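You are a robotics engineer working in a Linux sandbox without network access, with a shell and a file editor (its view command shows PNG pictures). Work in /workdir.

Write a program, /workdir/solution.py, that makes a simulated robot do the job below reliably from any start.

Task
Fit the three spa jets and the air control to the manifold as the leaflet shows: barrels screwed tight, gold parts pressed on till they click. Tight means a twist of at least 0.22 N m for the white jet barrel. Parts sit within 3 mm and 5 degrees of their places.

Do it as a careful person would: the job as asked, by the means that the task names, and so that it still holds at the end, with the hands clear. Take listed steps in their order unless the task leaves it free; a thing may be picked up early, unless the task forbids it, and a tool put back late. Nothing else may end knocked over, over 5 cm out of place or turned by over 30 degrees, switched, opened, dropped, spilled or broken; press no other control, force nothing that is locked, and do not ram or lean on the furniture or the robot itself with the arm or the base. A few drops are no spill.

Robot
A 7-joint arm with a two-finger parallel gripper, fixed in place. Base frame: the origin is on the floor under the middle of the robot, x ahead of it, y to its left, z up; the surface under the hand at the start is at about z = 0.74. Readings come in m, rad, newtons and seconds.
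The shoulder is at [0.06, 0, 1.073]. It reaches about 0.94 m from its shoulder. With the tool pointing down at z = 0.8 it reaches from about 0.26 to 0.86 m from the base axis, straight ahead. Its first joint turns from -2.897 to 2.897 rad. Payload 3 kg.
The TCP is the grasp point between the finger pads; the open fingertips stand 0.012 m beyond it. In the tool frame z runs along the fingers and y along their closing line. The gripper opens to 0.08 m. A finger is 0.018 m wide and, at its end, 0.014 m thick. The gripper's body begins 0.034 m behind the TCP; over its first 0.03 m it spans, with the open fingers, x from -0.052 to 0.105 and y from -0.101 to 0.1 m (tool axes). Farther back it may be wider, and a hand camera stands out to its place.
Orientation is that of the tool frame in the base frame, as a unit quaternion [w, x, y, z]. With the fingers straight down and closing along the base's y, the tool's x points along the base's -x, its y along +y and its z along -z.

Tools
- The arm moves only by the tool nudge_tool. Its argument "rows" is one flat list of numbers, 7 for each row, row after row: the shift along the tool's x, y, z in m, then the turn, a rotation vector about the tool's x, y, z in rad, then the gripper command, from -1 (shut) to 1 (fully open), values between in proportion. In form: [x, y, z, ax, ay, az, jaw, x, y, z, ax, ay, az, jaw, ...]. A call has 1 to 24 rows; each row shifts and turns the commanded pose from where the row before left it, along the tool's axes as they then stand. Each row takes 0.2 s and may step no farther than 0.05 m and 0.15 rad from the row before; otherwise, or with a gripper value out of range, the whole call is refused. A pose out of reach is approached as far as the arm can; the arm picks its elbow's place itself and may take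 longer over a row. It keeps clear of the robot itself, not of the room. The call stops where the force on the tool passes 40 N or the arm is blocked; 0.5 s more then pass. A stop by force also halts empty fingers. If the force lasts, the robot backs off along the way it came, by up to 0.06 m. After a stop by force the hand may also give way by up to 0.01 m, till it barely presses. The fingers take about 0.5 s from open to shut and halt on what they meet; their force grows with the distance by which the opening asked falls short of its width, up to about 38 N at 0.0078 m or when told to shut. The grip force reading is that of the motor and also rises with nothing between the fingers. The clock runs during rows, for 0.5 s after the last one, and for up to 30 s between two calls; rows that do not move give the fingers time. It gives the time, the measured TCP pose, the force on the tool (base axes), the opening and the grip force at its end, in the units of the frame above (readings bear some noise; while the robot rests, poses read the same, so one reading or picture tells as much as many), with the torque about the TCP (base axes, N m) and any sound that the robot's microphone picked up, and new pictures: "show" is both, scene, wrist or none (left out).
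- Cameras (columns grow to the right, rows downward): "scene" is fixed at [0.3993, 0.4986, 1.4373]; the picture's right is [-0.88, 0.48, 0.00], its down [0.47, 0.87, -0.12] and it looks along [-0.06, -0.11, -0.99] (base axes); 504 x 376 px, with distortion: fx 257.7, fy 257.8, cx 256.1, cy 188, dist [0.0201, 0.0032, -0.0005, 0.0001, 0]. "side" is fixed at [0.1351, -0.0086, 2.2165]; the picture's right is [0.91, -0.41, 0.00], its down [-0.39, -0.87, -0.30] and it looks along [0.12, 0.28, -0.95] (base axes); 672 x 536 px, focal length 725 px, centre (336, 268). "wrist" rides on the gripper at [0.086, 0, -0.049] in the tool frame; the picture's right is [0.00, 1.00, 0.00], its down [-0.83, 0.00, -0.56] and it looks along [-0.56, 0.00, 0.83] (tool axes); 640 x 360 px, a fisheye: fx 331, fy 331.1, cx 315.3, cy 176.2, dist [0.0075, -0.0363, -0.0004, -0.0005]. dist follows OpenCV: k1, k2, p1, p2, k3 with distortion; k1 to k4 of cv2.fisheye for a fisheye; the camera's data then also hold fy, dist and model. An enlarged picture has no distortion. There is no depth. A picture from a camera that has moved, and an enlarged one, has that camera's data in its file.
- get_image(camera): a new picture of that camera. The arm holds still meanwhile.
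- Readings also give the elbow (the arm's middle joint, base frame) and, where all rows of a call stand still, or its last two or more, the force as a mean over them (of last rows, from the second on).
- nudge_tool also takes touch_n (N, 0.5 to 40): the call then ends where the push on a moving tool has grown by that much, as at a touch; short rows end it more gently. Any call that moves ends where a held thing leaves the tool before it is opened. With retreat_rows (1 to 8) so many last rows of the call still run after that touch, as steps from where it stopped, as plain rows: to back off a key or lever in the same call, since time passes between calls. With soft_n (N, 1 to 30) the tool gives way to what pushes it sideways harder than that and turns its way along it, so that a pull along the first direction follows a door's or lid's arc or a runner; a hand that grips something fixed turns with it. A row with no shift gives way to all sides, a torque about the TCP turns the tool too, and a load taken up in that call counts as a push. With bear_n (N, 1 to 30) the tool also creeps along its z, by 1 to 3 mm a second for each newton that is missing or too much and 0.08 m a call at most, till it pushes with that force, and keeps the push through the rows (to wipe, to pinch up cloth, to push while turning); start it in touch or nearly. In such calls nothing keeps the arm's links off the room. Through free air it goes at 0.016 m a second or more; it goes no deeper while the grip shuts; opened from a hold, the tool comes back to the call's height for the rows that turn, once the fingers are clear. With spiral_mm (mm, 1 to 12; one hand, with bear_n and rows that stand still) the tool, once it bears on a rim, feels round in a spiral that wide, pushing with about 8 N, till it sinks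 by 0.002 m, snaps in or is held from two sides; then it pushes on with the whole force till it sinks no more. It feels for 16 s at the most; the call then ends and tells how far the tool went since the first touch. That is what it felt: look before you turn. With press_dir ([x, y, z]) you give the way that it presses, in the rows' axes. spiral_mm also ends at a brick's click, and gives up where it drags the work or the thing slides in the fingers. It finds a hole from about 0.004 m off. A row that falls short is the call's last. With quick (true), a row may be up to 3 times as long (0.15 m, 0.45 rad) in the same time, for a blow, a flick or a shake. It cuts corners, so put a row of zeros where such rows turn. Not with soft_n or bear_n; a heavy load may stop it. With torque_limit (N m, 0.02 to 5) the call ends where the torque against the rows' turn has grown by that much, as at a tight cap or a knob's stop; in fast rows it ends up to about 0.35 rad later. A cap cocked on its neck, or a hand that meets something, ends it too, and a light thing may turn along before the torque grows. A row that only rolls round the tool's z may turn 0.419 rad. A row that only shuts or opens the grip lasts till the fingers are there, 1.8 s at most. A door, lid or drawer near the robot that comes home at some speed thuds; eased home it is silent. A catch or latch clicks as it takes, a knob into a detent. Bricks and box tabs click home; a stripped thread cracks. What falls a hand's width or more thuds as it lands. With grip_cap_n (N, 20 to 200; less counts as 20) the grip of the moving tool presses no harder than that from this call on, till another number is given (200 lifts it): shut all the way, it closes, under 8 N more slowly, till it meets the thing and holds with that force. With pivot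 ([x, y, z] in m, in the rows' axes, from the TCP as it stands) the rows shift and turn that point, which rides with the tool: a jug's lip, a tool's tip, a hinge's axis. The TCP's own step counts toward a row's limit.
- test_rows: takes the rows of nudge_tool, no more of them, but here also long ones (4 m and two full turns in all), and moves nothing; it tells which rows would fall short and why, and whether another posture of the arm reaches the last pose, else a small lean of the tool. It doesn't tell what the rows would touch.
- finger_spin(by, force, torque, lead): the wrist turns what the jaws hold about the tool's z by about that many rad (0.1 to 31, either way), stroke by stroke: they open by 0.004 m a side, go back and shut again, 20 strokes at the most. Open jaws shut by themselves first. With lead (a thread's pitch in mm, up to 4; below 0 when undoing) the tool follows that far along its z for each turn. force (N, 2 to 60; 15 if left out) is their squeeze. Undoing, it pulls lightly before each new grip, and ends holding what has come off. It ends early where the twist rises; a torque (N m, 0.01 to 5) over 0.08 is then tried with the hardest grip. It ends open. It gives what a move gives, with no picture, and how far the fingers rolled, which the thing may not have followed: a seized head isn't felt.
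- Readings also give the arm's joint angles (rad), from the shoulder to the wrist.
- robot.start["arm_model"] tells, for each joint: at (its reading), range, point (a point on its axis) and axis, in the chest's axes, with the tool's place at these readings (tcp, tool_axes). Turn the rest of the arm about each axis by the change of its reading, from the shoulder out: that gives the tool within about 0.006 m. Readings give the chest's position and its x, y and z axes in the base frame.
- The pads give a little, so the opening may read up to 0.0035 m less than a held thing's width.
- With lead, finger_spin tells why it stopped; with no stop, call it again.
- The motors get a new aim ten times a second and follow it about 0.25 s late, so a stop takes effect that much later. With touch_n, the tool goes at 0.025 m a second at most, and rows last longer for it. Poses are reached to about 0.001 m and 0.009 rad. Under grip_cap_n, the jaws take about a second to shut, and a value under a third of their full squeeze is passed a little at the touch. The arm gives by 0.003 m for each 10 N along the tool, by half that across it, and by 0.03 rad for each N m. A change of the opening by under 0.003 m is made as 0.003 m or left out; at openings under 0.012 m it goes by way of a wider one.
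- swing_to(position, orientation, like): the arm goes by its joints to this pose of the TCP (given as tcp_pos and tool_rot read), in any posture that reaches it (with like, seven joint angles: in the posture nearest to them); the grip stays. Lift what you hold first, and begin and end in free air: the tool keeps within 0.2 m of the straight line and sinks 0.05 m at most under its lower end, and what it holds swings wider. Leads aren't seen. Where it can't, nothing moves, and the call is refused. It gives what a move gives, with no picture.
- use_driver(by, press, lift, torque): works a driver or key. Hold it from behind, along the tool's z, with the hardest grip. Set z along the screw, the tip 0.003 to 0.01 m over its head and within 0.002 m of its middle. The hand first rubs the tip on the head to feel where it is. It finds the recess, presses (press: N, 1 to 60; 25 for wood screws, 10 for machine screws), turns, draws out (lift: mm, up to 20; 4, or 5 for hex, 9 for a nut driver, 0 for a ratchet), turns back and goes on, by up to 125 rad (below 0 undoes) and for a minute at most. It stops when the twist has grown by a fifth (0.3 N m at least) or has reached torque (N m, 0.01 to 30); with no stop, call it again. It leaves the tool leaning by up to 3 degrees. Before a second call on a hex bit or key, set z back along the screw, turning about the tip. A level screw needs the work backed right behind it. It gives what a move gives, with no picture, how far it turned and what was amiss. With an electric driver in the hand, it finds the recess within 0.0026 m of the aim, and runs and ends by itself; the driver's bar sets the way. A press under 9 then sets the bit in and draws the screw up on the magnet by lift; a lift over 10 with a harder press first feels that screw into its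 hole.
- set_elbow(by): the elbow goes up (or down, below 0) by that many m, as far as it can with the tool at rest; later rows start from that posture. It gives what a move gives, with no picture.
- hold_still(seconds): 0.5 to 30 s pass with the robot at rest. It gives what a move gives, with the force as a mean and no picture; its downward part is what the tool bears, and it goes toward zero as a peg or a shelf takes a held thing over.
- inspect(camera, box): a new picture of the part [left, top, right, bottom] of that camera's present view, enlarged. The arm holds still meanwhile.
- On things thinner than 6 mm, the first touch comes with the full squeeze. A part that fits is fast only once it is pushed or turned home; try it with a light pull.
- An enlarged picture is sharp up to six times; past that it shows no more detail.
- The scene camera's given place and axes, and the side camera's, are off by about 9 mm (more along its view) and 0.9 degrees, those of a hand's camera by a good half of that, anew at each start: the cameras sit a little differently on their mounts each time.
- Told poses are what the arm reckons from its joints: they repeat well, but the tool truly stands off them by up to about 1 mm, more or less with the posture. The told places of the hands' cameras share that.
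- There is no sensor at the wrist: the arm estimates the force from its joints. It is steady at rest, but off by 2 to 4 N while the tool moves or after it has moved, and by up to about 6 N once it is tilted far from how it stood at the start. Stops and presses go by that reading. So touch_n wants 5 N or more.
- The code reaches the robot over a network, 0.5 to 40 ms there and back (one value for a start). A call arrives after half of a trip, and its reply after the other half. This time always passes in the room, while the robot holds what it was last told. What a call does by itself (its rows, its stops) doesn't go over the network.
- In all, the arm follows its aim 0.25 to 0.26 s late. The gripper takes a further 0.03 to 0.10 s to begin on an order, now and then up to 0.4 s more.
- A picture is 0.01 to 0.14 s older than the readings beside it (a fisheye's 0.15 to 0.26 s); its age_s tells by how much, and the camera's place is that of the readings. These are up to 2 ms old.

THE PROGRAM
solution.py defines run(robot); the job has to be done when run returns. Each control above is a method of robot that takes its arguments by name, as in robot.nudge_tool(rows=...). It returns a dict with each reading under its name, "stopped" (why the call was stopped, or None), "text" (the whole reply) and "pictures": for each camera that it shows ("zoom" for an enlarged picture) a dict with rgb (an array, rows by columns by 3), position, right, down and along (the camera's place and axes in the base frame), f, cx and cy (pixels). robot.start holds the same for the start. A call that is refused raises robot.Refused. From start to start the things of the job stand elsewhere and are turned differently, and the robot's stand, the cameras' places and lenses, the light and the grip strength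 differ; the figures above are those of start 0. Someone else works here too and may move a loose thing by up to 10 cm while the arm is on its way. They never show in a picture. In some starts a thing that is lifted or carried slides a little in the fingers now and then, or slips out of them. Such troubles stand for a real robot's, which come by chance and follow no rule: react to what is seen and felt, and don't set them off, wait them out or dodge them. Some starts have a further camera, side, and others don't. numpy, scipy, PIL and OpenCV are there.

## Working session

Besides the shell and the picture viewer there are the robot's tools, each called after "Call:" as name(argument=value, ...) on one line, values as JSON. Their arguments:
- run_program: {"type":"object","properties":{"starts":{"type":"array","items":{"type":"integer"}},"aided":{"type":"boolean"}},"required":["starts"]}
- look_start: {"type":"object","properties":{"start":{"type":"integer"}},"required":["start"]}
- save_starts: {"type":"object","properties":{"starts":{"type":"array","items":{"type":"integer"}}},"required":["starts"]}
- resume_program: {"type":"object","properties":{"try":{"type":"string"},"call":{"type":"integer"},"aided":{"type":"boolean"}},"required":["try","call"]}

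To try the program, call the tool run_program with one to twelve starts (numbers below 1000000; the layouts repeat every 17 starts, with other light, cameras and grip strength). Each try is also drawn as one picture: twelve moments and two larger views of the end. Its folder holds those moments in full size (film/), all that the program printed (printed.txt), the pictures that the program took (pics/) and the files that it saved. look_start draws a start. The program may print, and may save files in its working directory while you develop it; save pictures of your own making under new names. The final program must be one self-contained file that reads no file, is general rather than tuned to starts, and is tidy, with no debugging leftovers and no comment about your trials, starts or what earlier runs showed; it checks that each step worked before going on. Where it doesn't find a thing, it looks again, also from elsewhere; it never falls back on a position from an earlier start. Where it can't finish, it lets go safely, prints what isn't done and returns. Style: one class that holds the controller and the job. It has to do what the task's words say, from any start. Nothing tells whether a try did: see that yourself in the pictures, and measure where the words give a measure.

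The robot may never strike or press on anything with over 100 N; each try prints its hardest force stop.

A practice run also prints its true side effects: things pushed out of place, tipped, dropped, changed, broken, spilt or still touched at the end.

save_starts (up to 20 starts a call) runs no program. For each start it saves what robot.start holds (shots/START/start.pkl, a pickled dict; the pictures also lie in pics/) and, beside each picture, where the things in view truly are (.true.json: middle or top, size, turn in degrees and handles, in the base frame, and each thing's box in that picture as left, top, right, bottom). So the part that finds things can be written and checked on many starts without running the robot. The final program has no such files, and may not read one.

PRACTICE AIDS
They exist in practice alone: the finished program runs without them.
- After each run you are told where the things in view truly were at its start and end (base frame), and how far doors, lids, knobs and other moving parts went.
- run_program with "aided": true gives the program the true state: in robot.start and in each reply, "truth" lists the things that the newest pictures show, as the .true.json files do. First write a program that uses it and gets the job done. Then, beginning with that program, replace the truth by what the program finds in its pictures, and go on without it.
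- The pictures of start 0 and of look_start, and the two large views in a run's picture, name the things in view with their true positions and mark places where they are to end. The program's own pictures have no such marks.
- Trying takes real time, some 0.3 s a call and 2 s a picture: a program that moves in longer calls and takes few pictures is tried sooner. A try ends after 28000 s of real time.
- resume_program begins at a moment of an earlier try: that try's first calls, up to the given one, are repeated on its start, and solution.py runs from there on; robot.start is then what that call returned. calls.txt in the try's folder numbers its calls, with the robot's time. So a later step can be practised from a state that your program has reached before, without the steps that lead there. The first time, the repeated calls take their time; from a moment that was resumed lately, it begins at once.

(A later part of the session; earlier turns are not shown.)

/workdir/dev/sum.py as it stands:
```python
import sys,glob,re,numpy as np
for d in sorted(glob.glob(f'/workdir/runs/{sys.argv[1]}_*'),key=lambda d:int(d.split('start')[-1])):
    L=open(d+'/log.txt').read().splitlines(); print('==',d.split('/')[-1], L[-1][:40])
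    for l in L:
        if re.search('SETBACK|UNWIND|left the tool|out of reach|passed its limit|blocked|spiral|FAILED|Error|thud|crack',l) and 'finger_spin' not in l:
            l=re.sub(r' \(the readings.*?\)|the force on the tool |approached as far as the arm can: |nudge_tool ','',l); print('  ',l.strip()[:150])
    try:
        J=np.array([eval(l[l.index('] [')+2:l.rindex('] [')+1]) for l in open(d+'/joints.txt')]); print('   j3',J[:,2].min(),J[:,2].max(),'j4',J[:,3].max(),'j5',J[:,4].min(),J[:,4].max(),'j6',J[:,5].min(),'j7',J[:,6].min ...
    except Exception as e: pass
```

```bash
cd /workdir && python3 dev/sum.py 033
```

```text
== 033_start0 #274 t=698 END
   #64 {} ['stopped in row 4: the held thing left the tool'] F [-1.9, -0.3, 1.7] z 761.7
   #65 t=125 SETBACK the gasket slipped out of the fingers
   #97 t=193 UNWIND
   #108 t=217 SETBACK the fingers met something on their way to the gasket
   #149 {} ['stopped in row 5: the held thing left the tool'] F [-0.2, -1.1, -0.6] z 783.0
   #150 t=312 SETBACK the gasket slipped out of the fingers
   #159 t=334 SETBACK the fingers have no room round the gasket
   #166 t=364 SETBACK the fingers have no room round the gasket
   #208 t=459 SETBACK the fingers have no room round the gasket
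   #213 t=475 SETBACK the fingers have no room round the gasket
   #218 t=493 SETBACK the fingers have no room round the gasket
   #223 t=510 SETBACK the fingers have no room round the gasket
   #228 t=528 SETBACK the fingers have no room round the gasket
   #233 t=546 SETBACK the fingers have no room round the gasket
   #238 t=564 SETBACK the fingers have no room round the gasket
   #243 t=582 SETBACK the fingers have no room round the gasket
   #248 t=599 SETBACK the fingers have no room round the gasket
   #253 t=616 SETBACK the fingers have no room round the gasket
   #258 t=635 SETBACK the fingers have no room round the gasket
   #263 t=652 SETBACK the fingers have no room round the gasket
   #268 t=668 SETBACK the fingers have no room round the gasket
   #273 t=685 SETBACK the fingers have no room round the gasket
   j3 -2.03 0.71 j4 2.8 j5 -1.08 0.74 j6 0.1 j7 -2.88 1.31
== 033_start1 #359 t=852 END
   #112 t=193 SETBACK the gasket had shifted in the fingers
   #231 {} ['stopped in row 1: passed its limit at 40 N'] F [0.6, -0.4, 0.0] z 841.0
   j3 -0.6 0.52 j4 2.87 j5 -0.44 0.68 j6 0.01 j7 -2.47 1.17
== 033_start7 #450 t=1048 END
   #31 {} ['stopped in row 3: the held thing left the tool'] F [1.4, -1.0, -0.8] z 775.2
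   #89 t=161 SETBACK the gasket is no longer where it was
   #109 t=204 SETBACK the gasket is no longer where it was
   #113 t=211 SETBACK the gasket is no longer where it was
   #341 {} ['stopped in row 5: the held thing left the tool'] F [1.0, -0.5, 0.6] z 790.1
   #342 t=865 SETBACK the spool slipped out of the fingers
   #355 {} ['the forearm leant on something, up to 22 N', 'stopped in row 20: passed its limit at 40 N'] F [-0.1, -1.9, -1.5] z 790.5
   #356 {} ['the forearm leant on something, up to 25 N', 'stopped in row 4: the arm was blocked'] F [0.1, -2.7, -0.9] z 797.4
   #357 {} ['the forearm leant on something, up to 42 N', 'stopped in row 5: the arm was blocked'] F [-1.2, -0.8, -1.3] z 800.1
   #358 {} ['the forearm leant on something, up to 22 N', 'stopped in row 7: the arm was blocked'] F [0.8, -2.8, -0.7] z 801.6
   #358 t=896 SETBACK the hand didn't get to its place
   #359 {} ['the forearm leant on something, up to 31 N', 'stopped in row 4: the arm was blocked (forearm on something outside)'] F [1.5, -1.2, -1.5] z 7
   #360 {} ['the forearm leant on something, up to 47 N', 'hardest press of base, trunk or arm so far: 40 N', 'stopped in row 5: the arm was blocked (for
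   #361 {} ['the forearm leant on something, up to 29 N', 'hardest press of base, trunk or arm so far: 40 N', 'stopped in row 5: the arm was blocked'] F 
   #362 {} ['the forearm leant on something, up to 32 N', 'hardest press of base, trunk or arm so far: 40 N', 'stopped in row 8: the arm was blocked'] F 
   #363 {} ['the forearm leant on something, up to 46 N', 'hardest press of base, trunk or arm so far: 40 N', 'stopped in row 5: the arm was blocked (for
   #364 {} ['the forearm leant on something, up to 42 N', 'hardest press of base, trunk or arm so far: 40 N', 'stopped in row 4: the arm was blocked (for
   #365 {} ['the forearm leant on something, up to 46 N', 'hardest press of base, trunk or arm so far: 40 N', 'stopped in row 5: passed its limit at 40 N
   #366 {} ['the forearm leant on something, up to 30 N', 'hardest press of base, trunk or arm so far: 40 N', 'stopped in row 8: the arm was blocked'] F 
   #366 t=909 SETBACK the hand didn't get to its place
   #367 {} ['the forearm leant on something, up to 33 N', 'hardest press of base, trunk or arm so far: 40 N', 'stopped in row 4: the arm was blocked (for
   #368 {} ['the forearm leant on something, up to 36 N', 'hardest press of base, trunk or arm so far: 40 N', 'stopped in row 4: the arm was blocked (for
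   #369 {} ['the forearm leant on something, up to 39 N', 'hardest press of base, trunk or arm so far: 40 N', 'stopped in row 5: the arm was blocked (for
   #370 {} ['the forearm leant on something, up to 26 N', 'hardest press of base, trunk or arm so far: 40 N', 'stopped in row 8: the arm was blocked (for
   #370 t=915 SETBACK the hand didn't get to its place
   #371 {} ['the forearm leant on something, up to 71 N', 'hardest press of base, trunk or arm so far: 62 N', 'stopped in row 5: the arm was blocked (for
   #372 {} ['the forearm leant on something, up to 34 N', 'hardest press of base, trunk or arm so far: 62 N', 'stopped in row 5: the arm was blocked (for
   #373 {} ['the forearm leant on something, up to 48 N', 'hardest press of base, trunk or arm so far: 62 N', 'stopped in row 5: the arm was blocked (for
   #374 {} ['the forearm leant on something, up to 42 N', 'hardest press of base, trunk or arm so far: 62 N', 'stopped in row 8: the arm was blocked (for
   #375 {} ['the forearm leant on something, up to 40 N', 'hardest press of base, trunk or arm so far: 62 N', 'stopped in row 4: the arm was blocked (for
   #376 {} ['the forearm leant on something, up to 49 N', 'hardest press of base, trunk or arm so far: 62 N', 'stopped in row 5: the arm was blocked (for
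   #377 {} ['the forearm leant on something, up to 18 N', 'hardest press of base, trunk or arm so far: 62 N', 'stopped in row 6: the arm was blocked (for
   #378 {} ['the forearm leant on something, up to 11 N', 'hardest press of base, trunk or arm so far: 62 N', 'stopped in row 8: the arm was blocked'] F 
   #378 t=928 SETBACK the hand didn't get to its place
   #379 {} ['the forearm leant on something, up to 43 N', 'hardest press of base, trunk or arm so far: 62 N', 'stopped in row 5: the arm was blocked (for
   #380 {} ['the forearm leant on something, up to 43 N', 'hardest press of base, trunk or arm so far: 62 N', 'stopped in row 5: the arm was blocked (for
   #381 {} ['the forearm leant on something, up to 21 N', 'hardest press of base, trunk or arm so far: 62 N', 'stopped in row 5: the arm was blocked (for
   #382 {} ['the forearm leant on something, up to 39 N', 'hardest press of base, trunk or arm so far: 62 N', 'stopped in row 8: the arm was blocked'] F 
   #382 t=935 SETBACK the hand didn't get to its place
   #384 {} ['the forearm leant on something, up to 47 N', 'hardest press of base, trunk or arm so far: 62 N', 'stopped in row 4: the arm was blocked (for
   #385 {} ['the forearm leant on something, up to 10 N', 'hardest press of base, trunk or arm so far: 62 N', 'stopped in row 5: the arm was blocked'] F 
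   #386 {} ['the forearm leant on something, up to 18 N', 'hardest press of base, trunk or arm so far: 62 N', 'stopped in row 9: the arm was blocked (for
   #387 {} ['the forearm leant on something, up to 24 N', 'hardest press of base, trunk or arm so far: 62 N', 'stopped in row 4: the arm was blocked (for
   #389 {} ['the forearm leant on something, up to 42 N', 'hardest press of base, trunk or arm so far: 62 N', 'stopped in row 5: the arm was blocked (for
   #390 {} ['the forearm leant on something, up to 48 N', 'hardest press of base, trunk or arm so far: 62 N', 'stopped in row 9: the arm was blocked'] F 
   #390 t=948 SETBACK the hand didn't get to its place
   #391 {} ['the forearm leant on something, up to 46 N', 'hardest press of base, trunk or arm so far: 62 N', 'stopped in row 5: the arm was blocked (for
   #394 {} ['the forearm leant on something, up to 47 N', 'hardest press of base, trunk or arm so far: 62 N', 'stopped in row 2: the arm was blocked'] F 
   #395 {'touch_n': 8} ['the forearm leant on something, up to 20 N', 'hardest press of base, trunk or arm so far: 62 N', 'stopped in row 3: the arm was 
   #397 t=956 SETBACK the spool had shifted in the fingers
   #401 t=963 SETBACK the spool is no longer where it was
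   j3 -1.13 0.21 j4 2.92 j5 -0.61 2.22 j6 0.01 j7 -3.52 1.4
== 033_start8 #377 t=878 END
   #52 t=108 SETBACK the gasket had shifted in the fingers
   #202 {} ['stopped in row 1: passed its limit at 40 N'] F [1.6, 0.0, 0.3] z 841.0
   j3 -0.7 0.34 j4 2.75 j5 -0.41 0.75 j6 0.14 j7 -2.82 1.43
== 033_start9 #394 t=976 END
   #188 {} ['stopped in row 5: the held thing left the tool'] F [-1.6, -1.1, -0.4] z 798.4
   #189 t=393 SETBACK the barrel slipped out of the fingers
   #206 {} ['stopped in row 1: passed its limit at 40 N'] F [-1.4, -3.5, -0.6] z 841.4
   #277 t=711 SETBACK the fingers have no room round the spout
   #282 t=738 SETBACK the fingers have no room round the spout
   #287 t=763 SETBACK the fingers have no room round the spout
   #347 t=895 SETBACK the ring had shifted in the fingers
   j3 -0.7 1.15 j4 2.92 j5 -1.01 0.79 j6 -0.06 j7 -2.76 1.55
== 033_start10 #347 t=883 END
   #35 t=78 SETBACK the gasket clung to its peg
   #63 t=126 SETBACK the gasket had shifted in the fingers
   #213 {} ['stopped in row 1: passed its limit at 40 N'] F [-0.7, 3.8, -1.2] z 840.4
   #274 t=699 SETBACK what looked like a loose spout isn't one
   #281 t=750 SETBACK the spout is no longer where it was
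   #292 {} ['stopped in row 2: passed its limit at 41 N'] F [3.3, -4.3, -0.1] z 826.2
   #293 {} ['stopped in row 2: passed its limit at 44 N'] F [3.2, -3.9, -0.5] z 826.4
   #294 {} ['stopped in row 2: passed its limit at 40 N'] F [3.3, -3.1, -1.4] z 826.3
   #295 {} ['stopped in row 2: passed its limit at 49 N'] F [3.2, -1.6, -1.4] z 826.5
   #295 t=790 SETBACK the hand didn't get to its place
   #296 {} ['stopped in row 2: passed its limit at 42 N'] F [3.6, -3.5, -1.6] z 826.6
   #297 {} ['stopped in row 2: passed its limit at 52 N'] F [2.9, -2.0, -0.3] z 826.8
   #298 {} ['stopped in row 2: passed its limit at 42 N'] F [3.6, -3.4, -1.4] z 827.0
   #299 {} ['stopped in row 2: passed its limit at 41 N'] F [4.7, -3.9, -1.3] z 827.1
   #299 t=796 SETBACK the hand didn't get to its place
   #300 {} ['stopped in row 2: passed its limit at 41 N'] F [2.9, -2.4, -1.0] z 827.3
   #301 {} ['stopped in row 2: passed its limit at 49 N'] F [3.3, -3.6, -1.5] z 827.5
   #302 {} ['stopped in row 2: passed its limit at 40 N'] F [3.5, -3.9, -1.5] z 827.8
   #303 {} ['stopped in row 2: passed its limit at 49 N'] F [3.0, -3.0, -1.5] z 828.0
   #303 t=802 SETBACK the hand didn't get to its place
   #304 {} ['stopped in row 2: passed its limit at 51 N'] F [2.6, -3.9, -5.6] z 828.2
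   #305 {} ['stopped in row 2: passed its limit at 42 N'] F [2.1, -3.6, -5.9] z 828.3
   #306 {} ['stopped in row 2: passed its limit at 40 N'] F [2.9, -4.1, -5.1] z 828.2
   #307 {} ['stopped in row 2: passed its limit at 40 N'] F [3.9, -3.0, -3.5] z 828.4
   #308 {} ['stopped in row 2: passed its limit at 42 N'] F [3.8, -4.5, -5.3] z 828.5
   #309 {} ['stopped in row 2: passed its limit at 40 N'] F [2.6, -3.9, -4.2] z 828.6
   #310 {} ['stopped in row 2: passed its limit at 55 N'] F [0.2, 0.7, 0.0] z 828.9
   #311 {} ['stopped in row 2: passed its limit at 41 N'] F [1.4, -2.0, -4.9] z 828.9
   #311 t=814 SETBACK the hand didn't get to its place
   #312 {} ['stopped in row 2: passed its limit at 42 N'] F [1.8, -1.4, -4.8] z 829.0
   #313 {} ['stopped in row 2: passed its limit at 40 N'] F [1.3, 0.4, -4.8] z 829.2
   #314 {} ['stopped in row 2: passed its limit at 40 N'] F [2.7, -1.2, -5.2] z 829.3
   #315 {} ['stopped in row 2: passed its limit at 42 N'] F [3.3, -2.1, -5.2] z 829.4
   #315 t=820 SETBACK the hand didn't get to its place
   #316 {} ['stopped in row 2: passed its limit at 43 N'] F [1.6, -3.8, -5.5] z 829.6
   #317 {} ['stopped in row 2: passed its limit at 44 N'] F [0.0, -1.4, -5.0] z 829.7
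   #318 {} ['stopped in row 2: passed its limit at 40 N'] F [0.5, -1.4, -2.5] z 829.8
   #319 {} ['stopped in row 2: passed its limit at 40 N'] F [0.9, -3.8, -4.5] z 830.0
   #320 {} ['stopped in row 2: passed its limit at 44 N'] F [-1.0, -4.9, -4.3] z 830.1
   #321 {} ['stopped in row 2: passed its limit at 52 N'] F [-0.9, -3.3, -2.8] z 830.2
   #322 {} ['stopped in row 2: passed its limit at 43 N'] F [-0.5, -4.6, -4.5] z 830.3
   #323 {} ['stopped in row 2: passed its limit at 40 N'] F [0.1, -5.1, -3.7] z 830.5
   #323 t=832 SETBACK the hand didn't get to its place
   #324 {} ['stopped in row 2: passed its limit at 43 N'] F [0.9, -4.5, -2.8] z 830.7
   #325 {} ['stopped in row 2: passed its limit at 43 N'] F [0.4, -5.0, -4.1] z 830.8
   #326 {} ['stopped in row 2: passed its limit at 48 N'] F [0.7, -5.6, -5.0] z 831.0
   #327 {} ['stopped in row 2: passed its limit at 51 N'] F [0.5, -3.9, -5.2] z 831.2
   #327 t=839 SETBACK the hand didn't get to its place
   #328 {} ['stopped in row 2: passed its limit at 44 N'] F [0.1, -3.3, -5.4] z 831.5
   #329 {} ['stopped in row 2: passed its limit at 51 N'] F [0.5, -0.9, -3.9] z 831.6
   #330 {} ['stopped in row 2: passed its limit at 42 N'] F [0.7, -2.8, -5.3] z 831.8
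   #331 {} ['stopped in row 2: passed its limit at 40 N'] F [0.2, -1.9, -4.8] z 831.9
   #332 {} ['stopped in row 2: passed its limit at 45 N'] F [-0.4, -4.1, -5.6] z 832.0
   #333 {} ['stopped in row 2: passed its limit at 45 N'] F [-0.4, -2.7, -6.1] z 832.2
   #334 {} ['stopped in row 2: passed its limit at 47 N'] F [-0.5, -4.2, -6.4] z 832.4
   #335 {} ['stopped in row 2: passed its limit at 40 N'] F [-0.5, -2.2, -5.7] z 832.5
   #335 t=852 SETBACK the hand didn't get to its place
   #336 {} ['stopped in row 3: passed its limit at 45 N'] F [-0.1, -2.1, -6.0] z 832.7
   #337 {} ['stopped in row 2: passed its limit at 53 N'] F [-2.1, -1.9, -3.5] z 832.9
   #338 {} ['stopped in row 2: passed its limit at 45 N'] F [-0.1, -3.7, -6.1] z 833.1
   #339 {} ['stopped in row 2: passed its limit at 55 N'] F [-1.5, -3.0, -3.8] z 833.3
   #339 t=858 SETBACK the hand didn't get to its place
   #340 {} ['stopped in row 2: passed its limit at 41 N'] F [-0.9, -1.9, -5.7] z 833.5
   #341 {} ['stopped in row 2: passed its limit at 52 N'] F [-1.7, -2.1, -7.1] z 833.6
   #342 {} ['stopped in row 2: passed its limit at 40 N'] F [-1.2, -2.5, -7.8] z 833.8
   j3 -1.19 -0.01 j4 2.91 j5 -0.71 0.97 j6 0.08 j7 -3.61 1.84
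== 033_start11 #385 t=901 END
   #35 t=78 SETBACK the gasket clung to its peg
   #39 t=84 SETBACK the gasket is no longer where it was
   #74 t=138 SETBACK the gasket is no longer where it was
   #78 t=144 SETBACK the gasket is no longer where it was
   #120 t=212 SETBACK the gasket clung to its peg
   #291 {'bear_n': 12, 'spiral_mm': 4} ['the tool went since the first touch: [0.0, 0.0035, 0.0007]', 'stopped in row 4: it sank and bears again, or is h
   j3 -0.34 0.55 j4 2.78 j5 -0.45 0.71 j6 0.09 j7 -2.79 1.51
== 033_start13 #368 t=872 END
   #31 {} ['stopped in row 4: the held thing left the tool'] F [-1.0, -1.2, 3.3] z 777.1
   #148 t=250 SETBACK the nozzle is no longer where it was
   #152 t=256 SETBACK the nozzle is no longer where it was
   #179 {} ['stopped in row 1: passed its limit at 40 N'] F [1.3, -0.5, 0.9] z 840.7
   #247 {'bear_n': 12, 'spiral_mm': 4} ['the tool went since the first touch: [-0.0015, 0.0004, -0.0068]', 'stopped in row 4: it sank and bears again, or
   #275 {} ['stopped in row 7: the held thing left the tool'] F [0.7, -1.3, -0.1] z 808.9
   #276 t=708 SETBACK the spout slipped out of the fingers
   j3 -0.47 0.51 j4 2.82 j5 -0.42 0.69 j6 0.09 j7 -2.26 1.24
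== 033_start14 #336 t=885 END
   #91 {} ['stopped in row 4: the held thing left the tool'] F [0.8, 1.6, -1.1] z 777.8
   #265 {} ['stopped in row 13: the held thing left the tool'] F [0.7, 0.5, 0.2] z 869.2
   #266 t=683 SETBACK the spout slipped out of the fingers
   j3 -0.62 0.6 j4 2.82 j5 -0.65 0.56 j6 0.03 j7 -2.9 1.35
== 033_start15 #363 t=860 END
   #82 t=148 SETBACK the gasket had shifted in the fingers
   #188 {} ['stopped in row 1: passed its limit at 40 N'] F [0.7, -0.3, 1.3] z 840.0
   j3 -0.29 0.61 j4 2.64 j5 -0.52 0.69 j6 -0.09 j7 -2.98 1.46
== 033_start16 #345 t=845 END
   j3 -0.48 0.39 j4 2.83 j5 -0.44 0.76 j6 0.05 j7 -2.74 1.52
```

```bash
cd /workdir; wc -l dev/sol.py; sed -n 1,480p dev/sol.py
```

```text
1558 dev/sol.py
"""Fits three spa jets and the air control to the manifold, guided by the wrist camera.

A pose is the array [x, y, z, yaw, pitch] of the TCP. At pitch 0 the fingers point down and the
wrist camera looks toward the yaw; a positive pitch raises the camera's side of the hand.
"""
from itertools import product
from types import SimpleNamespace as Record

import cv2
import numpy as np
from scipy.optimize import least_squares
from scipy.spatial.transform import Rotation

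MM = 0.001
UP = np.array([0.0, 0.0, 1.0])

# Half sections in mm, as (radius, height over the foot, 1 where the edge shows as a crease).
SECTIONS = {
    "port": [(10.5, 0, 0), (15.05, 0, 1), (15.05, 18.6, 0), (14.1, 20.1, 1), (11.5, 20.1, 1),
             (10.5, 19.1, 1)],
    "gasket": [(15.5, 0, 0), (23, 0, 0), (23, 4, 1), (15.5, 4, 1)],
    "nozzle": [(4, 0, 1), (9.3, 0, 1), (10, 0.7, 0), (10, 11.7, 0), (13.5, 11.7, 0),
               (13.5, 14.7, 1), (7.5, 16.2, 0), (7.25, 28.8, 1), (4, 28.8, 1)],
    "barrel": [(15.5, 0, 1), (22.5, 0, 1), (22.5, 33.5, 0), (22.1, 35.4, 1), (19.1, 35.4, 0),
               (19.1, 44.6, 0), (18.1, 45.7, 1), (11.5, 45.7, 0), (10.5, 44.6, 1),
               (10.5, 33.7, 0), (15.5, 33.7, 0)],
    "spout": [(5.45, 0, 1), (8.8, 0, 1), (10, 1.2, 0), (10, 7, 0), (13.1, 8.1, 0), (14, 14.6, 0),
              (12.6, 19, 0), (7.5, 25.1, 0), (7.5, 33.1, 1), (5.45, 33.1, 1)],
    "ring": [(20.5, 0, 1), (28.6, 0, 1), (28.6, 13, 0), (26.1, 21.6, 1), (13.2, 25.4, 1),
             (13.3, 22.2, 0), (19.5, 10, 0)],
    "spool": [(0, 0, 0), (9.3, 0, 1), (10, 0.8, 0), (10, 15.5, 0), (14, 15.5, 0), (14, 27.2, 1),
              (4, 27.2, 0), (4, 39, 0), (3, 40, 1), (0, 40, 0)],
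    "cap": [(4.5, 0, 1), (18, 0, 1), (20.1, 2.5, 0), (20.1, 14.5, 0), (17.1, 22, 1), (0, 23, 0),
            (0, 13, 0), (4.5, 13, 0)],
}
# Per part: its colour, then in mm: the width gripped, the TCP's height over the foot in that
# grip, the height of the widest place, and the foot's height over the plate when it is home.
PARTS = {
    "gasket": ("black", 46, 3, 2, 0),
    "nozzle": ("blue", 15, 29.5, 13, 8.2),
    "barrel": ("pale", 45, 28, 22, 4),
    "spout": ("pale", 15, 37.5, 14.6, 42),
    "ring": ("gold", 57, 14.5, 7, 40),
    "spool": ("red", 28, 29.5, 21, 4.6),
    "cap": ("gold", 40, 15, 8, 32),
}
JETS, AIR = (1, 2, 3), 0
STEPS = [(kind, port) for kind in ("gasket", "nozzle", "barrel", "spout", "ring") for port in JETS]
STEPS += [("spool", AIR), ("cap", AIR)]

TABLE_GUESS = 0.74
PLATE_HEIGHT, PLATE_HALF, PORT_PITCH = 0.062, (0.168, 0.046), 0.082
PEG_HEIGHT, PEG_PITCH = 0.018, 0.08
LEAFLET_HALF, LEAFLET_DEPTH, LEAFLET_HEIGHT, LEAFLET_LEAN = 0.213, 0.195, 0.29, 0.577
THREAD_PITCH, THREAD_TRAVEL, TIGHT = 2.0, 0.006, 0.32
# A gasket's width when squashed from outside.
GASKET_SQUASHED = 0.022
# Its wall's width between flat pads, the opening that holds it lightly, and that grip's way off its middle.
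WALL_WIDTH, WALL_GRIP, WALL_OFFSET = 0.0104, 0.006, 0.0178
# The share of a part's edges that must show: on the table, and in the fingers or on a port.
SURE, SEATED = 0.55, 0.62
ATTEMPTS = 14
# How freely a part may shift (m) along and turn (rad) about three axes to meet a picture's edges.
UPRIGHT = (0.01, 0.01, 1e-5, 1e-5, 1e-5, 1e-5)
STANDING = (0.01, 0.01, 0.001, 1e-5, 1e-5, 1e-5)
LOOSE = (0.01, 0.01, 0.005, 0.2, 0.2, 0.2)
IN_HAND = (0.002, 0.0005, 0.004, 0.01, 0.1, 1e-5)
ON_PORT = (0.0007, 0.0007, 0.01, 0.03, 0.03, 1e-5)
FITTING_LEAN, SETTING_PITCH = 0.42, (-0.5, 0.88)

# The hand in tool axes, as boxes (x0, x1, y0, y1, z0, z1) in mm; a finger's y is from its pad.
FINGER = [(-9, 9, 0, 14, -2, 12), (-10, 10, 0, 20, -12, -2), (-11, 11, 0, 26, -34, -12)]
BODY = [(-21, 21, -101, 101, -45, -34), (-30, 30, -101, 101, -100, -45),
        (-52, -30, -32, 32, -81, -45), (30, 73, -14, 14, -83, -58), (73, 108, -14, 14, -83, -50),
        (-48, 48, -48, 48, -230, -100)]
SHOULDER = np.array([0.06, 0.0, 1.073])
UPPER_ARM, FOREARM, FOREARM_KINK = 0.3266, 0.3928, 0.2116
# Limits for the wrist's way from the shoulder, the last joint's angle and the TCP's way from the base axis.
ARM_SPAN, ROLL_RANGE, NEAREST = (0.23, 0.712), (-3.4, 1.8), 0.29
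VIEW_LIMIT = 0.3


class Setback(Exception):
    """An attempt went wrong in a way that a new attempt may mend."""


class Unfinished(Exception):
    """The job can't go on."""


class SpaJetFitter:
    """The controller and the job."""

    def __init__(self, robot):
        self.robot = robot
        self.heard = ""
        self.take_reading(robot.start)
        self.aim = self.pose[:3], self.rot
        self.opening = 0.08
        self.held = None
        wrist = robot.start["pictures"]["wrist"]
        axes = np.array([wrist["right"], wrist["down"], wrist["along"]]).T
        self.lens = Record(axes=self.rot.T @ axes, f=wrist["f"], size=wrist["rgb"].shape[1::-1],
                           centre=np.array([wrist["cx"], wrist["cy"]]))
        self.mount = np.r_[(wrist["position"] - self.pose[:3]) @ axes, 0, 0, 0]
        self.finger, self.body = self.box_points(FINGER), self.box_points(BODY)
        self.shapes = {kind: self.make_shape(kind) for kind in SECTIONS}
        self.table = TABLE_GUESS
        self.heading = 0.0
        self.ports = self.leaflet = self.strip = self.table_edge = None
        self.table_hue = self.white_hue = None
        self.things, self.fitted = [], []
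        self.astray = None  # where a part was last felt before it went its own way
        self.focus = None  # round where the next part is looked for
        self.snags = []  # the places of parts that gave trouble in this step
        self.upset = set()  # the kinds of which a part may not be upright

    # ---------------------------------------------------------------- geometry

    @staticmethod
    def unit(vector):
        return vector / (np.linalg.norm(vector, axis=-1, keepdims=True) + 1e-12)

    @staticmethod
    def level(angle):
        """The horizontal unit vector at this heading."""
        return np.array([np.cos(angle), np.sin(angle), 0.0])

    @staticmethod
    def orient(yaw, pitch):
        c, s, cp, sp = np.cos(yaw), np.sin(yaw), np.cos(pitch), np.sin(pitch)
        return np.array([[-c * cp, -s, -c * sp], [-s * cp, c, -s * sp], [sp, 0, -cp]])

    @staticmethod
    def wrap(angle, near):
        """The same angle, counted within half a turn of another."""
        return near + (angle - near + np.pi) % (2 * np.pi) - np.pi

    @staticmethod
    def azimuth(point):
        return np.arctan2(point[1], point[0] - SHOULDER[0])

    @staticmethod
    def box_points(boxes):
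        """Points spread over the faces of these boxes."""
        clouds = []
        for box in boxes:
            low, high = np.array(box[::2]), np.array(box[1::2])
            step = 10 if high[2] > -60 else 24
            ticks = [np.linspace(a, b, int(np.ceil((b - a) / step)) + 1) for a, b in zip(low, high)]
            cloud = np.array(list(product(*ticks)))
            clouds.append(cloud[((cloud == low) | (cloud == high)).any(1)])
        return np.vstack(clouds) * MM

    def frame(self, axis):
        """Three rows of a frame whose last row is this axis."""
        side = self.unit(np.cross(np.eye(3)[np.abs(axis).argmin()], axis))
        return np.array([side, np.cross(axis, side), axis])

    @staticmethod
    def raster(layers):
        """A map, in cells of 0.1 mm, of the inside of sections given as (kind, lift in m)."""
        solid = np.zeros((700, 400), np.uint8)
        for kind, lift in layers:
            section = np.array(SECTIONS[kind])[:, :2] + [0, 5 + lift / MM]
            cv2.fillPoly(solid, [np.round(section * 10).astype(np.int32)], 1)
        solid[[0, -1]] = 0
        return cv2.erode(solid, np.ones((5, 5), np.uint8))

    def make_shape(self, kind):
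        section = np.array(SECTIONS[kind], float)
        shape = Record(kind=kind, section=section[:, :2] * MM, crease=section[:, 2] > 0,
                       solid=self.raster([(kind, 0)]))
        shape.radius, shape.height = shape.section.max(0)
        if kind in PARTS:
            shape.colour = PARTS[kind][0]
            shape.width, shape.grip, shape.waist, shape.seat = np.array(PARTS[kind][1:]) * MM
        return shape

    @staticmethod
    def underside(shape, axis):
        """How far a part with this axis reaches below the middle of its foot."""
        radius, height = shape.section.T
        return np.max(radius * np.hypot(*axis[:2]) - height * axis[2])

    def rest_tilts(self, shape):
        """The tilts at which a part can lie still on a level surface."""
        both = np.vstack([shape.section, shape.section * [-1, 1]]).astype(np.float32)
        hull = cv2.convexHull(both)[:, 0]
        sides = np.roll(hull, -1, 0) - hull
        middle = np.array([0, 0.48 * shape.height])
        share = ((middle - hull) * sides).sum(1) / (sides ** 2).sum(1)
        tilts = np.abs(np.arctan2(sides[:, 1], sides[:, 0]))
        long = np.linalg.norm(sides, axis=1) > 3.5 * MM
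        return np.unique(np.round(tilts[long & (np.abs(share - 0.5) < 1.0)], 3))

    def manifold_point(self, along, ahead=0.0, height=0.0):
        """A point by its way toward the jets' end, toward the labels' side and over the table."""
        middle = np.r_[self.ports.mean(0)[:2], self.table + height]
        return middle + along * self.level(self.heading) + ahead * self.level(self.heading + np.pi / 2)

    # ---------------------------------------------------------------- clearance

    def stack_blocks(self):
        """The ports and what is fitted to them, as blocks.

        A block is a rounded upright box: (x, y, heading, half length, half width, rounding, top).
        """
        return [(*self.ports[port, :2], 0, 0, 0, shape.radius, self.ports[port, 2] + seat + shape.height)
                for port in range(4) for shape, seat in self.stack(port)]

    def manifold_blocks(self):
        middle = (*self.ports.mean(0)[:2], self.heading)
        return [(*middle, *PLATE_HALF, 0, self.ports[0, 2]),
                (*middle, PLATE_HALF[0] + 0.03, 0.014, 0, self.table + 0.012)]

    def leaflet_blocks(self):
        """The leaning leaflet and its stand, as a flight of steps."""
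        if self.leaflet is None:
            return []
        foot, heading = self.leaflet
        heights = np.linspace(0, LEAFLET_HEIGHT, 16)
        blocks = []
        for low, high in zip(heights, heights[1:]):
            front = low * LEAFLET_LEAN
            middle = foot + (front + LEAFLET_DEPTH) / 2 * self.level(heading - np.pi / 2)
            blocks.append((*middle[:2], heading, LEAFLET_HALF, (LEAFLET_DEPTH - front) / 2, 0.006,
                           self.table + high))
        return blocks

    def obstacles(self, without=None):
        """All that the hand must keep off; until the table is mapped, all below the leaflet's top."""
        if self.table_edge is None:
            return np.array([(0, 0, 0, 2, 2, 0, self.table + LEAFLET_HEIGHT)])
        blocks = self.stack_blocks() + self.manifold_blocks() + self.leaflet_blocks()
        if self.strip is not None:
            middle, heading = self.strip
            blocks.append((*middle[:2], heading, 0.112, 0.032, 0, self.table + 0.008))
            blocks += [(*peg[:2], 0, 0, 0, 0.019, peg[2] + 0.005) for peg in self.pegs()]
        for thing in self.things:
            if thing is not without:
                shape = thing.shape
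                spread = shape.radius if thing.sure and thing.axis[2] > 0.99 else (
                    np.hypot(shape.radius, shape.height / 2) + (0 if thing.sure else 0.004))
                top = thing.foot[2] + self.underside(shape, -thing.axis)
                blocks.append((*self.middle(thing)[:2], 0, 0, 0, spread, top))
        return np.array(blocks)

    @staticmethod
    def middle(thing):
        return thing.foot + thing.axis * thing.shape.height / 2

    @staticmethod
    def gaps(points, blocks):
        """The horizontal distance from each point to each block."""
        dx, dy = points[:, :1] - blocks[:, 0], points[:, 1:2] - blocks[:, 1]
        c, s = np.cos(blocks[:, 2]), np.sin(blocks[:, 2])
        return np.hypot(np.maximum(np.abs(dx * c + dy * s) - blocks[:, 3], 0),
                        np.maximum(np.abs(dy * c - dx * s) - blocks[:, 4], 0)) - blocks[:, 5]

    def wrist(self, pose):
        """Where the arm's wrist joint stands for this pose."""
        along = self.orient(*pose[3:])[:, 2]
        inward = -self.level(self.azimuth(pose))
        return pose[:3] - 0.207 * along + 0.088 * self.unit(inward - along * (inward @ along))

    def posture(self, pose):
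        """With the elbow up: the arm's span, the last joint's angle, and whether the tilt would wind the arm up."""
        wrist, along = self.wrist(pose), self.orient(*pose[3:])[:, 2]
        span, azimuth = np.linalg.norm(wrist - SHOULDER), self.azimuth(wrist)
        corner = np.arccos(np.clip((FOREARM ** 2 + span ** 2 - UPPER_ARM ** 2) / (2 * FOREARM * span), -1, 1))
        slope = np.arcsin((wrist - SHOULDER)[2] / span) - corner - FOREARM_KINK
        bend = slope - np.arctan2(along[2], along @ self.level(azimuth))
        twist = np.arctan2(along @ self.level(azimuth - np.pi / 2), np.sin(max(bend, 0.2)))
        return span, azimuth - pose[3] + twist * np.cos(bend), abs(pose[4]) > 0.13 and (bend < 0.2 or abs(twist) > 1.05)

    def reachable(self, pose):
        span, roll, _ = self.posture(pose)
        return ARM_SPAN[0] < span < ARM_SPAN[1] and ROLL_RANGE[0] < roll < ROLL_RANGE[1] and np.hypot(*pose[:2]) > NEAREST

    def handy(self, pose):
        return self.reachable(pose) and not self.posture(pose)[2]

    def within_reach(self, pose):
        """The pose, tilted less, drawn in or pushed out as far as the arm needs."""
        for _ in range(8):
            span, _, twisted = self.posture(pose)
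            outward = max(NEAREST - np.hypot(*pose[:2]), ARM_SPAN[0] - span, -0.005) + 0.005
            outward -= 1.2 * max(span - ARM_SPAN[1], 0)
            if abs(outward) < MM and not twisted:
                break
            pose = pose + np.r_[outward * self.level(self.azimuth(pose)), 0, -0.25 * pose[4] * twisted]
        return pose

    def hand(self, pose, opening):
        """Points on the hand, the wrist and the forearm at this pose."""
        finger = self.finger + [0, opening / 2, 0]
        points = np.vstack([finger, finger * [1, -1, 1], self.body]) @ self.orient(*pose[3:]).T
        ball = 0.068 * self.unit(np.array(list(product((-1.0, 0, 1), (-1, 0, 1), (-1, 0)))))
        wrist = self.wrist(pose)
        return np.vstack([points + pose[:3]] + [ball + wrist + share * (SHOULDER - wrist)
                                                for share in (0, 0.1, 0.2, 0.3)])

    def clearance(self, pose, opening, blocks):
        """The hand's least distance from the blocks; room overhead counts threefold."""
        points = self.hand(pose, opening)
        if min(points[:, 2].min(), points[2 * len(self.finger):, 2].min() - 0.004) < self.table + 0.5 * MM:
            return -1.0
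        blocks = blocks[self.gaps(points[::7], blocks).min(0) < 0.12]
        points = points[points[:, 2] < blocks[:, 6].max(initial=0) + 0.02]
        over = 3 * (points[:, 2:] - blocks[:, 6])
        return np.maximum(self.gaps(points, blocks), over).min(initial=0.06)

    def safe_height(self, pose, blocks, margin):
        """The least TCP height at this place that keeps the hand and its load clear."""
        points = self.hand(pose, self.opening)
        if self.held is not None:
            rot, shape = self.orient(*pose[3:]), self.held.shape
            turn = np.linspace(0, 2 * np.pi, 16, endpoint=False)
            load = np.vstack([np.c_[r * np.cos(turn), r * np.sin(turn), np.full(16, z)]
                              for r, z in shape.section]) @ self.frame(rot @ self.held.axis)
            points = np.vstack([points, load + pose[:3] + rot @ self.held.foot])
        blocks = blocks[self.gaps(points[::7], blocks).min(0) < 0.12]
        tops = np.where(self.gaps(points, blocks) < margin, blocks[:, 6], 0).max(1, initial=self.table)
        return pose[2] + (tops - points[:, 2]).max() + margin

    # ---------------------------------------------------------------- motion

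    def take_reading(self, reply):
        w, x, y, z = reply["tool_rot"]
        self.rot = Rotation.from_quat([x, y, z, w]).as_matrix()
        position = np.array(reply["tcp_pos"])
        yaw = self.wrap(np.arctan2(-self.rot[0, 1], self.rot[1, 1]),
                        self.azimuth(position) - reply["joint angles"][6])
        self.pose = np.r_[position, yaw, np.arctan2(self.rot[2, 0], -self.rot[2, 2])]
        self.width = reply["grip_width"]
        self.wound_up = abs(reply["joint angles"][2]) > 1.9 or "out of reach" in reply["text"]
        self.heard += " ".join(line for line in reply["text"].splitlines() if line.startswith("heard"))
        return reply

    def rows(self, legs, speed):
        """The rows that lead from the commanded pose along each leg, a pose or a chain of poses."""
        (position, rot), jaw = self.aim, self.opening / 0.04 - 1
        last = np.r_[position, self.pose[3:]]
        skew = Rotation.from_matrix(rot.T @ self.orient(*last[3:])).as_rotvec()
        count = int(np.linalg.norm(skew) / 0.13 + 0.88)
        rows = [[0, 0, 0, *skew / count, jaw] for _ in range(count)]
        rot = self.orient(*last[3:]) if count else rot
        for leg in legs:
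            chain = np.vstack([last, leg])
            steps = np.diff(chain, axis=0)
            ticks = np.r_[0, np.cumsum(np.maximum(np.linalg.norm(steps[:, :3], axis=1) / (0.2 * speed),
                                                  np.linalg.norm(steps[:, 3:], axis=1) / 0.13) + 1e-9)]
            for tick in np.linspace(0, ticks[-1], int(ticks[-1]) + 2)[1:]:
                last = np.array([np.interp(tick, ticks, column) for column in chain.T])
                turned = self.orient(*last[3:])
                rows.append([*(last[:3] - position) @ rot, *Rotation.from_matrix(rot.T @ turned).as_rotvec(), jaw])
                position, rot = last[:3], turned
        return rows

    def send(self, rows, **options):
        """Runs rows; tells why they were stopped, if they were."""
        for first in range(0, len(rows), 24):
            reply = self.take_reading(
                self.robot.nudge_tool(rows=np.ravel(rows[first:first + 24]).tolist(), **options))
            if reply["stopped"] or "short" in reply["text"]:
                self.aim = self.pose[:3], self.rot
                stopped = reply["stopped"] or "a row fell short"
                if "left the tool" in stopped:
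                    self.take_reading(self.robot.hold_still(seconds=0.5))
                self.check_grip()
                return stopped
            self.check_grip()
        return None

    def gripping(self):
        """Whether something keeps the fingers from closing as far as they were told."""
        return self.width > self.opening + 0.0013

    def check_grip(self):
        if self.held is not None and not self.gripping():
            kind, self.held, self.astray = self.held.shape.kind, None, self.pose[:3].copy()
            raise Setback(f"the {kind} slipped out of the fingers")

    def still(self, count=1):
        return [[0, 0, 0, 0, 0, 0, self.opening / 0.04 - 1]] * count

    def move(self, *legs, speed=0.24, **options):
        """Follows the legs; tells whether the hand arrived."""
        stopped = self.send(self.rows(legs, speed) + self.still(0 if options else 2), **options)
        goal = np.atleast_2d(legs[-1])[-1]
        rot = self.orient(*goal[3:])
        miss, twist = self.pose[:3] - goal[:3], Rotation.from_matrix(self.rot @ rot.T).as_rotvec()
        arrived = not stopped and np.linalg.norm(miss) < 4 * MM and np.linalg.norm(twist) < 0.04
        self.aim = self.pose[:3], self.rot
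        if arrived:
            self.aim = goal[:3] + 0.3 * miss, Rotation.from_rotvec(0.3 * twist).as_matrix() @ rot
        return arrived

    def set_opening(self, opening):
        self.opening = float(np.clip(opening, 0, 0.08))
        for _ in range(3):
            if not self.send(self.still()):
                break

    @staticmethod
    def raised(pose, by):
        return pose + [0, 0, by, 0, 0]

    def over(self, floor, pose):
        """The pose, raised if the fingertips would come within a millimetre of this height."""
        tips = pose[2] - 0.012 * np.cos(pose[4]) - 0.009 * abs(np.sin(pose[4]))
        return self.raised(pose, max(floor + MM - tips, 0))

    def route(self, goal, margin):
        """The lowest short way to the goal, as legs: straight up, across, straight down."""
        blocks = self.obstacles()
        start, best = self.pose, None
        for detour in (0.0, 0.08, 0.16):
            length = np.linalg.norm((goal - start)[:2])
            count = int(max(length / 0.02, np.linalg.norm((goal - start)[3:]) / 0.12)) + 2
            share = np.linspace(0, 1, count)[:, None]
            way = start + share * (goal - start)
            way[:, :3] += detour * np.minimum(4 * np.minimum(share, 1 - share), 1) * self.level(
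                self.heading + np.pi / 2)
            way[:, 2] = min(start[2], goal[2])
            for _ in range(2):
                way[1:-1] = np.array([self.within_reach(pose) for pose in way])[1:-1]
                need = np.array([max(self.safe_height(pose, blocks, margin), pose[2]) for pose in way])
                need[[0, -1]] = np.maximum(need[[0, -1]], [start[2], goal[2]])
                steps = np.diff(way, axis=0)
                run = np.r_[0, np.cumsum(np.maximum(np.hypot(*steps.T[:2]), 0.15 * np.hypot(*steps.T[3:])))]
                way[:, 2] = (need - 1.2 * np.abs(run - run[:, None])).max(1)
                if all(map(self.handy, way[1:-1])):
                    break
            excess = way[:, 2].max() - max(start[2], goal[2])
            cost = run[-1] + 4 * excess
            if best is None or cost < best[0]:
                best = cost, way
            if excess < 0.05:
                break
        return best[1][0], best[1], goal

    def unwind(self):
        """Lifts the hand over everything and swings the arm back into its plain posture, elbow up."""
        height = self.table + LEAFLET_HEIGHT + 0.07
        self.move(self.raised(self.pose, max(height - self.pose[2], 0)))
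        azimuth = self.azimuth(self.pose)
        roll = np.clip(azimuth - self.pose[3], -2.5, 1.0)
        position = np.r_[(SHOULDER + 0.48 * self.level(azimuth))[:2], height]
        orientation = np.roll(Rotation.from_matrix(self.orient(azimuth - roll, 0)).as_quat(), 1)
        self.take_reading(self.robot.swing_to(position=position.tolist(), orientation=orientation.tolist(),
                                              like=[float(azimuth), -0.2, 0, 2.25, 0, 1.1, float(roll)]))
        self.aim = self.pose[:3], self.rot
        self.check_grip()

    def travel(self, goal):
        for margin in (0.02, 0.03, 0.05, 0.07):
            if self.wound_up:
                self.unwind()
            if self.move(*self.route(goal, margin), speed=0.24 if self.held is None else 0.15):
                return
        raise Setback("the hand didn't get to its place")

    # ---------------------------------------------------------------- pictures

    def camera(self, picture, mount=None):
        """The place and axes of the camera that took the picture."""
        if picture.tcp is None:
            return picture.eye, picture.axes
        mount = self.mount if mount is None else mount
        return (picture.tcp + picture.axes @ mount[:3],
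                picture.axes @ Rotation.from_rotvec(mount[3:]).as_matrix())

    def project(self, picture, points, mount=None):
        eye, axes = self.camera(picture, mount)
        rays = (points - eye) @ axes
        return picture.centre + picture.f * rays[..., :2] / np.maximum(rays[..., 2:], 1e-3)

    def scale(self, picture, point):
```

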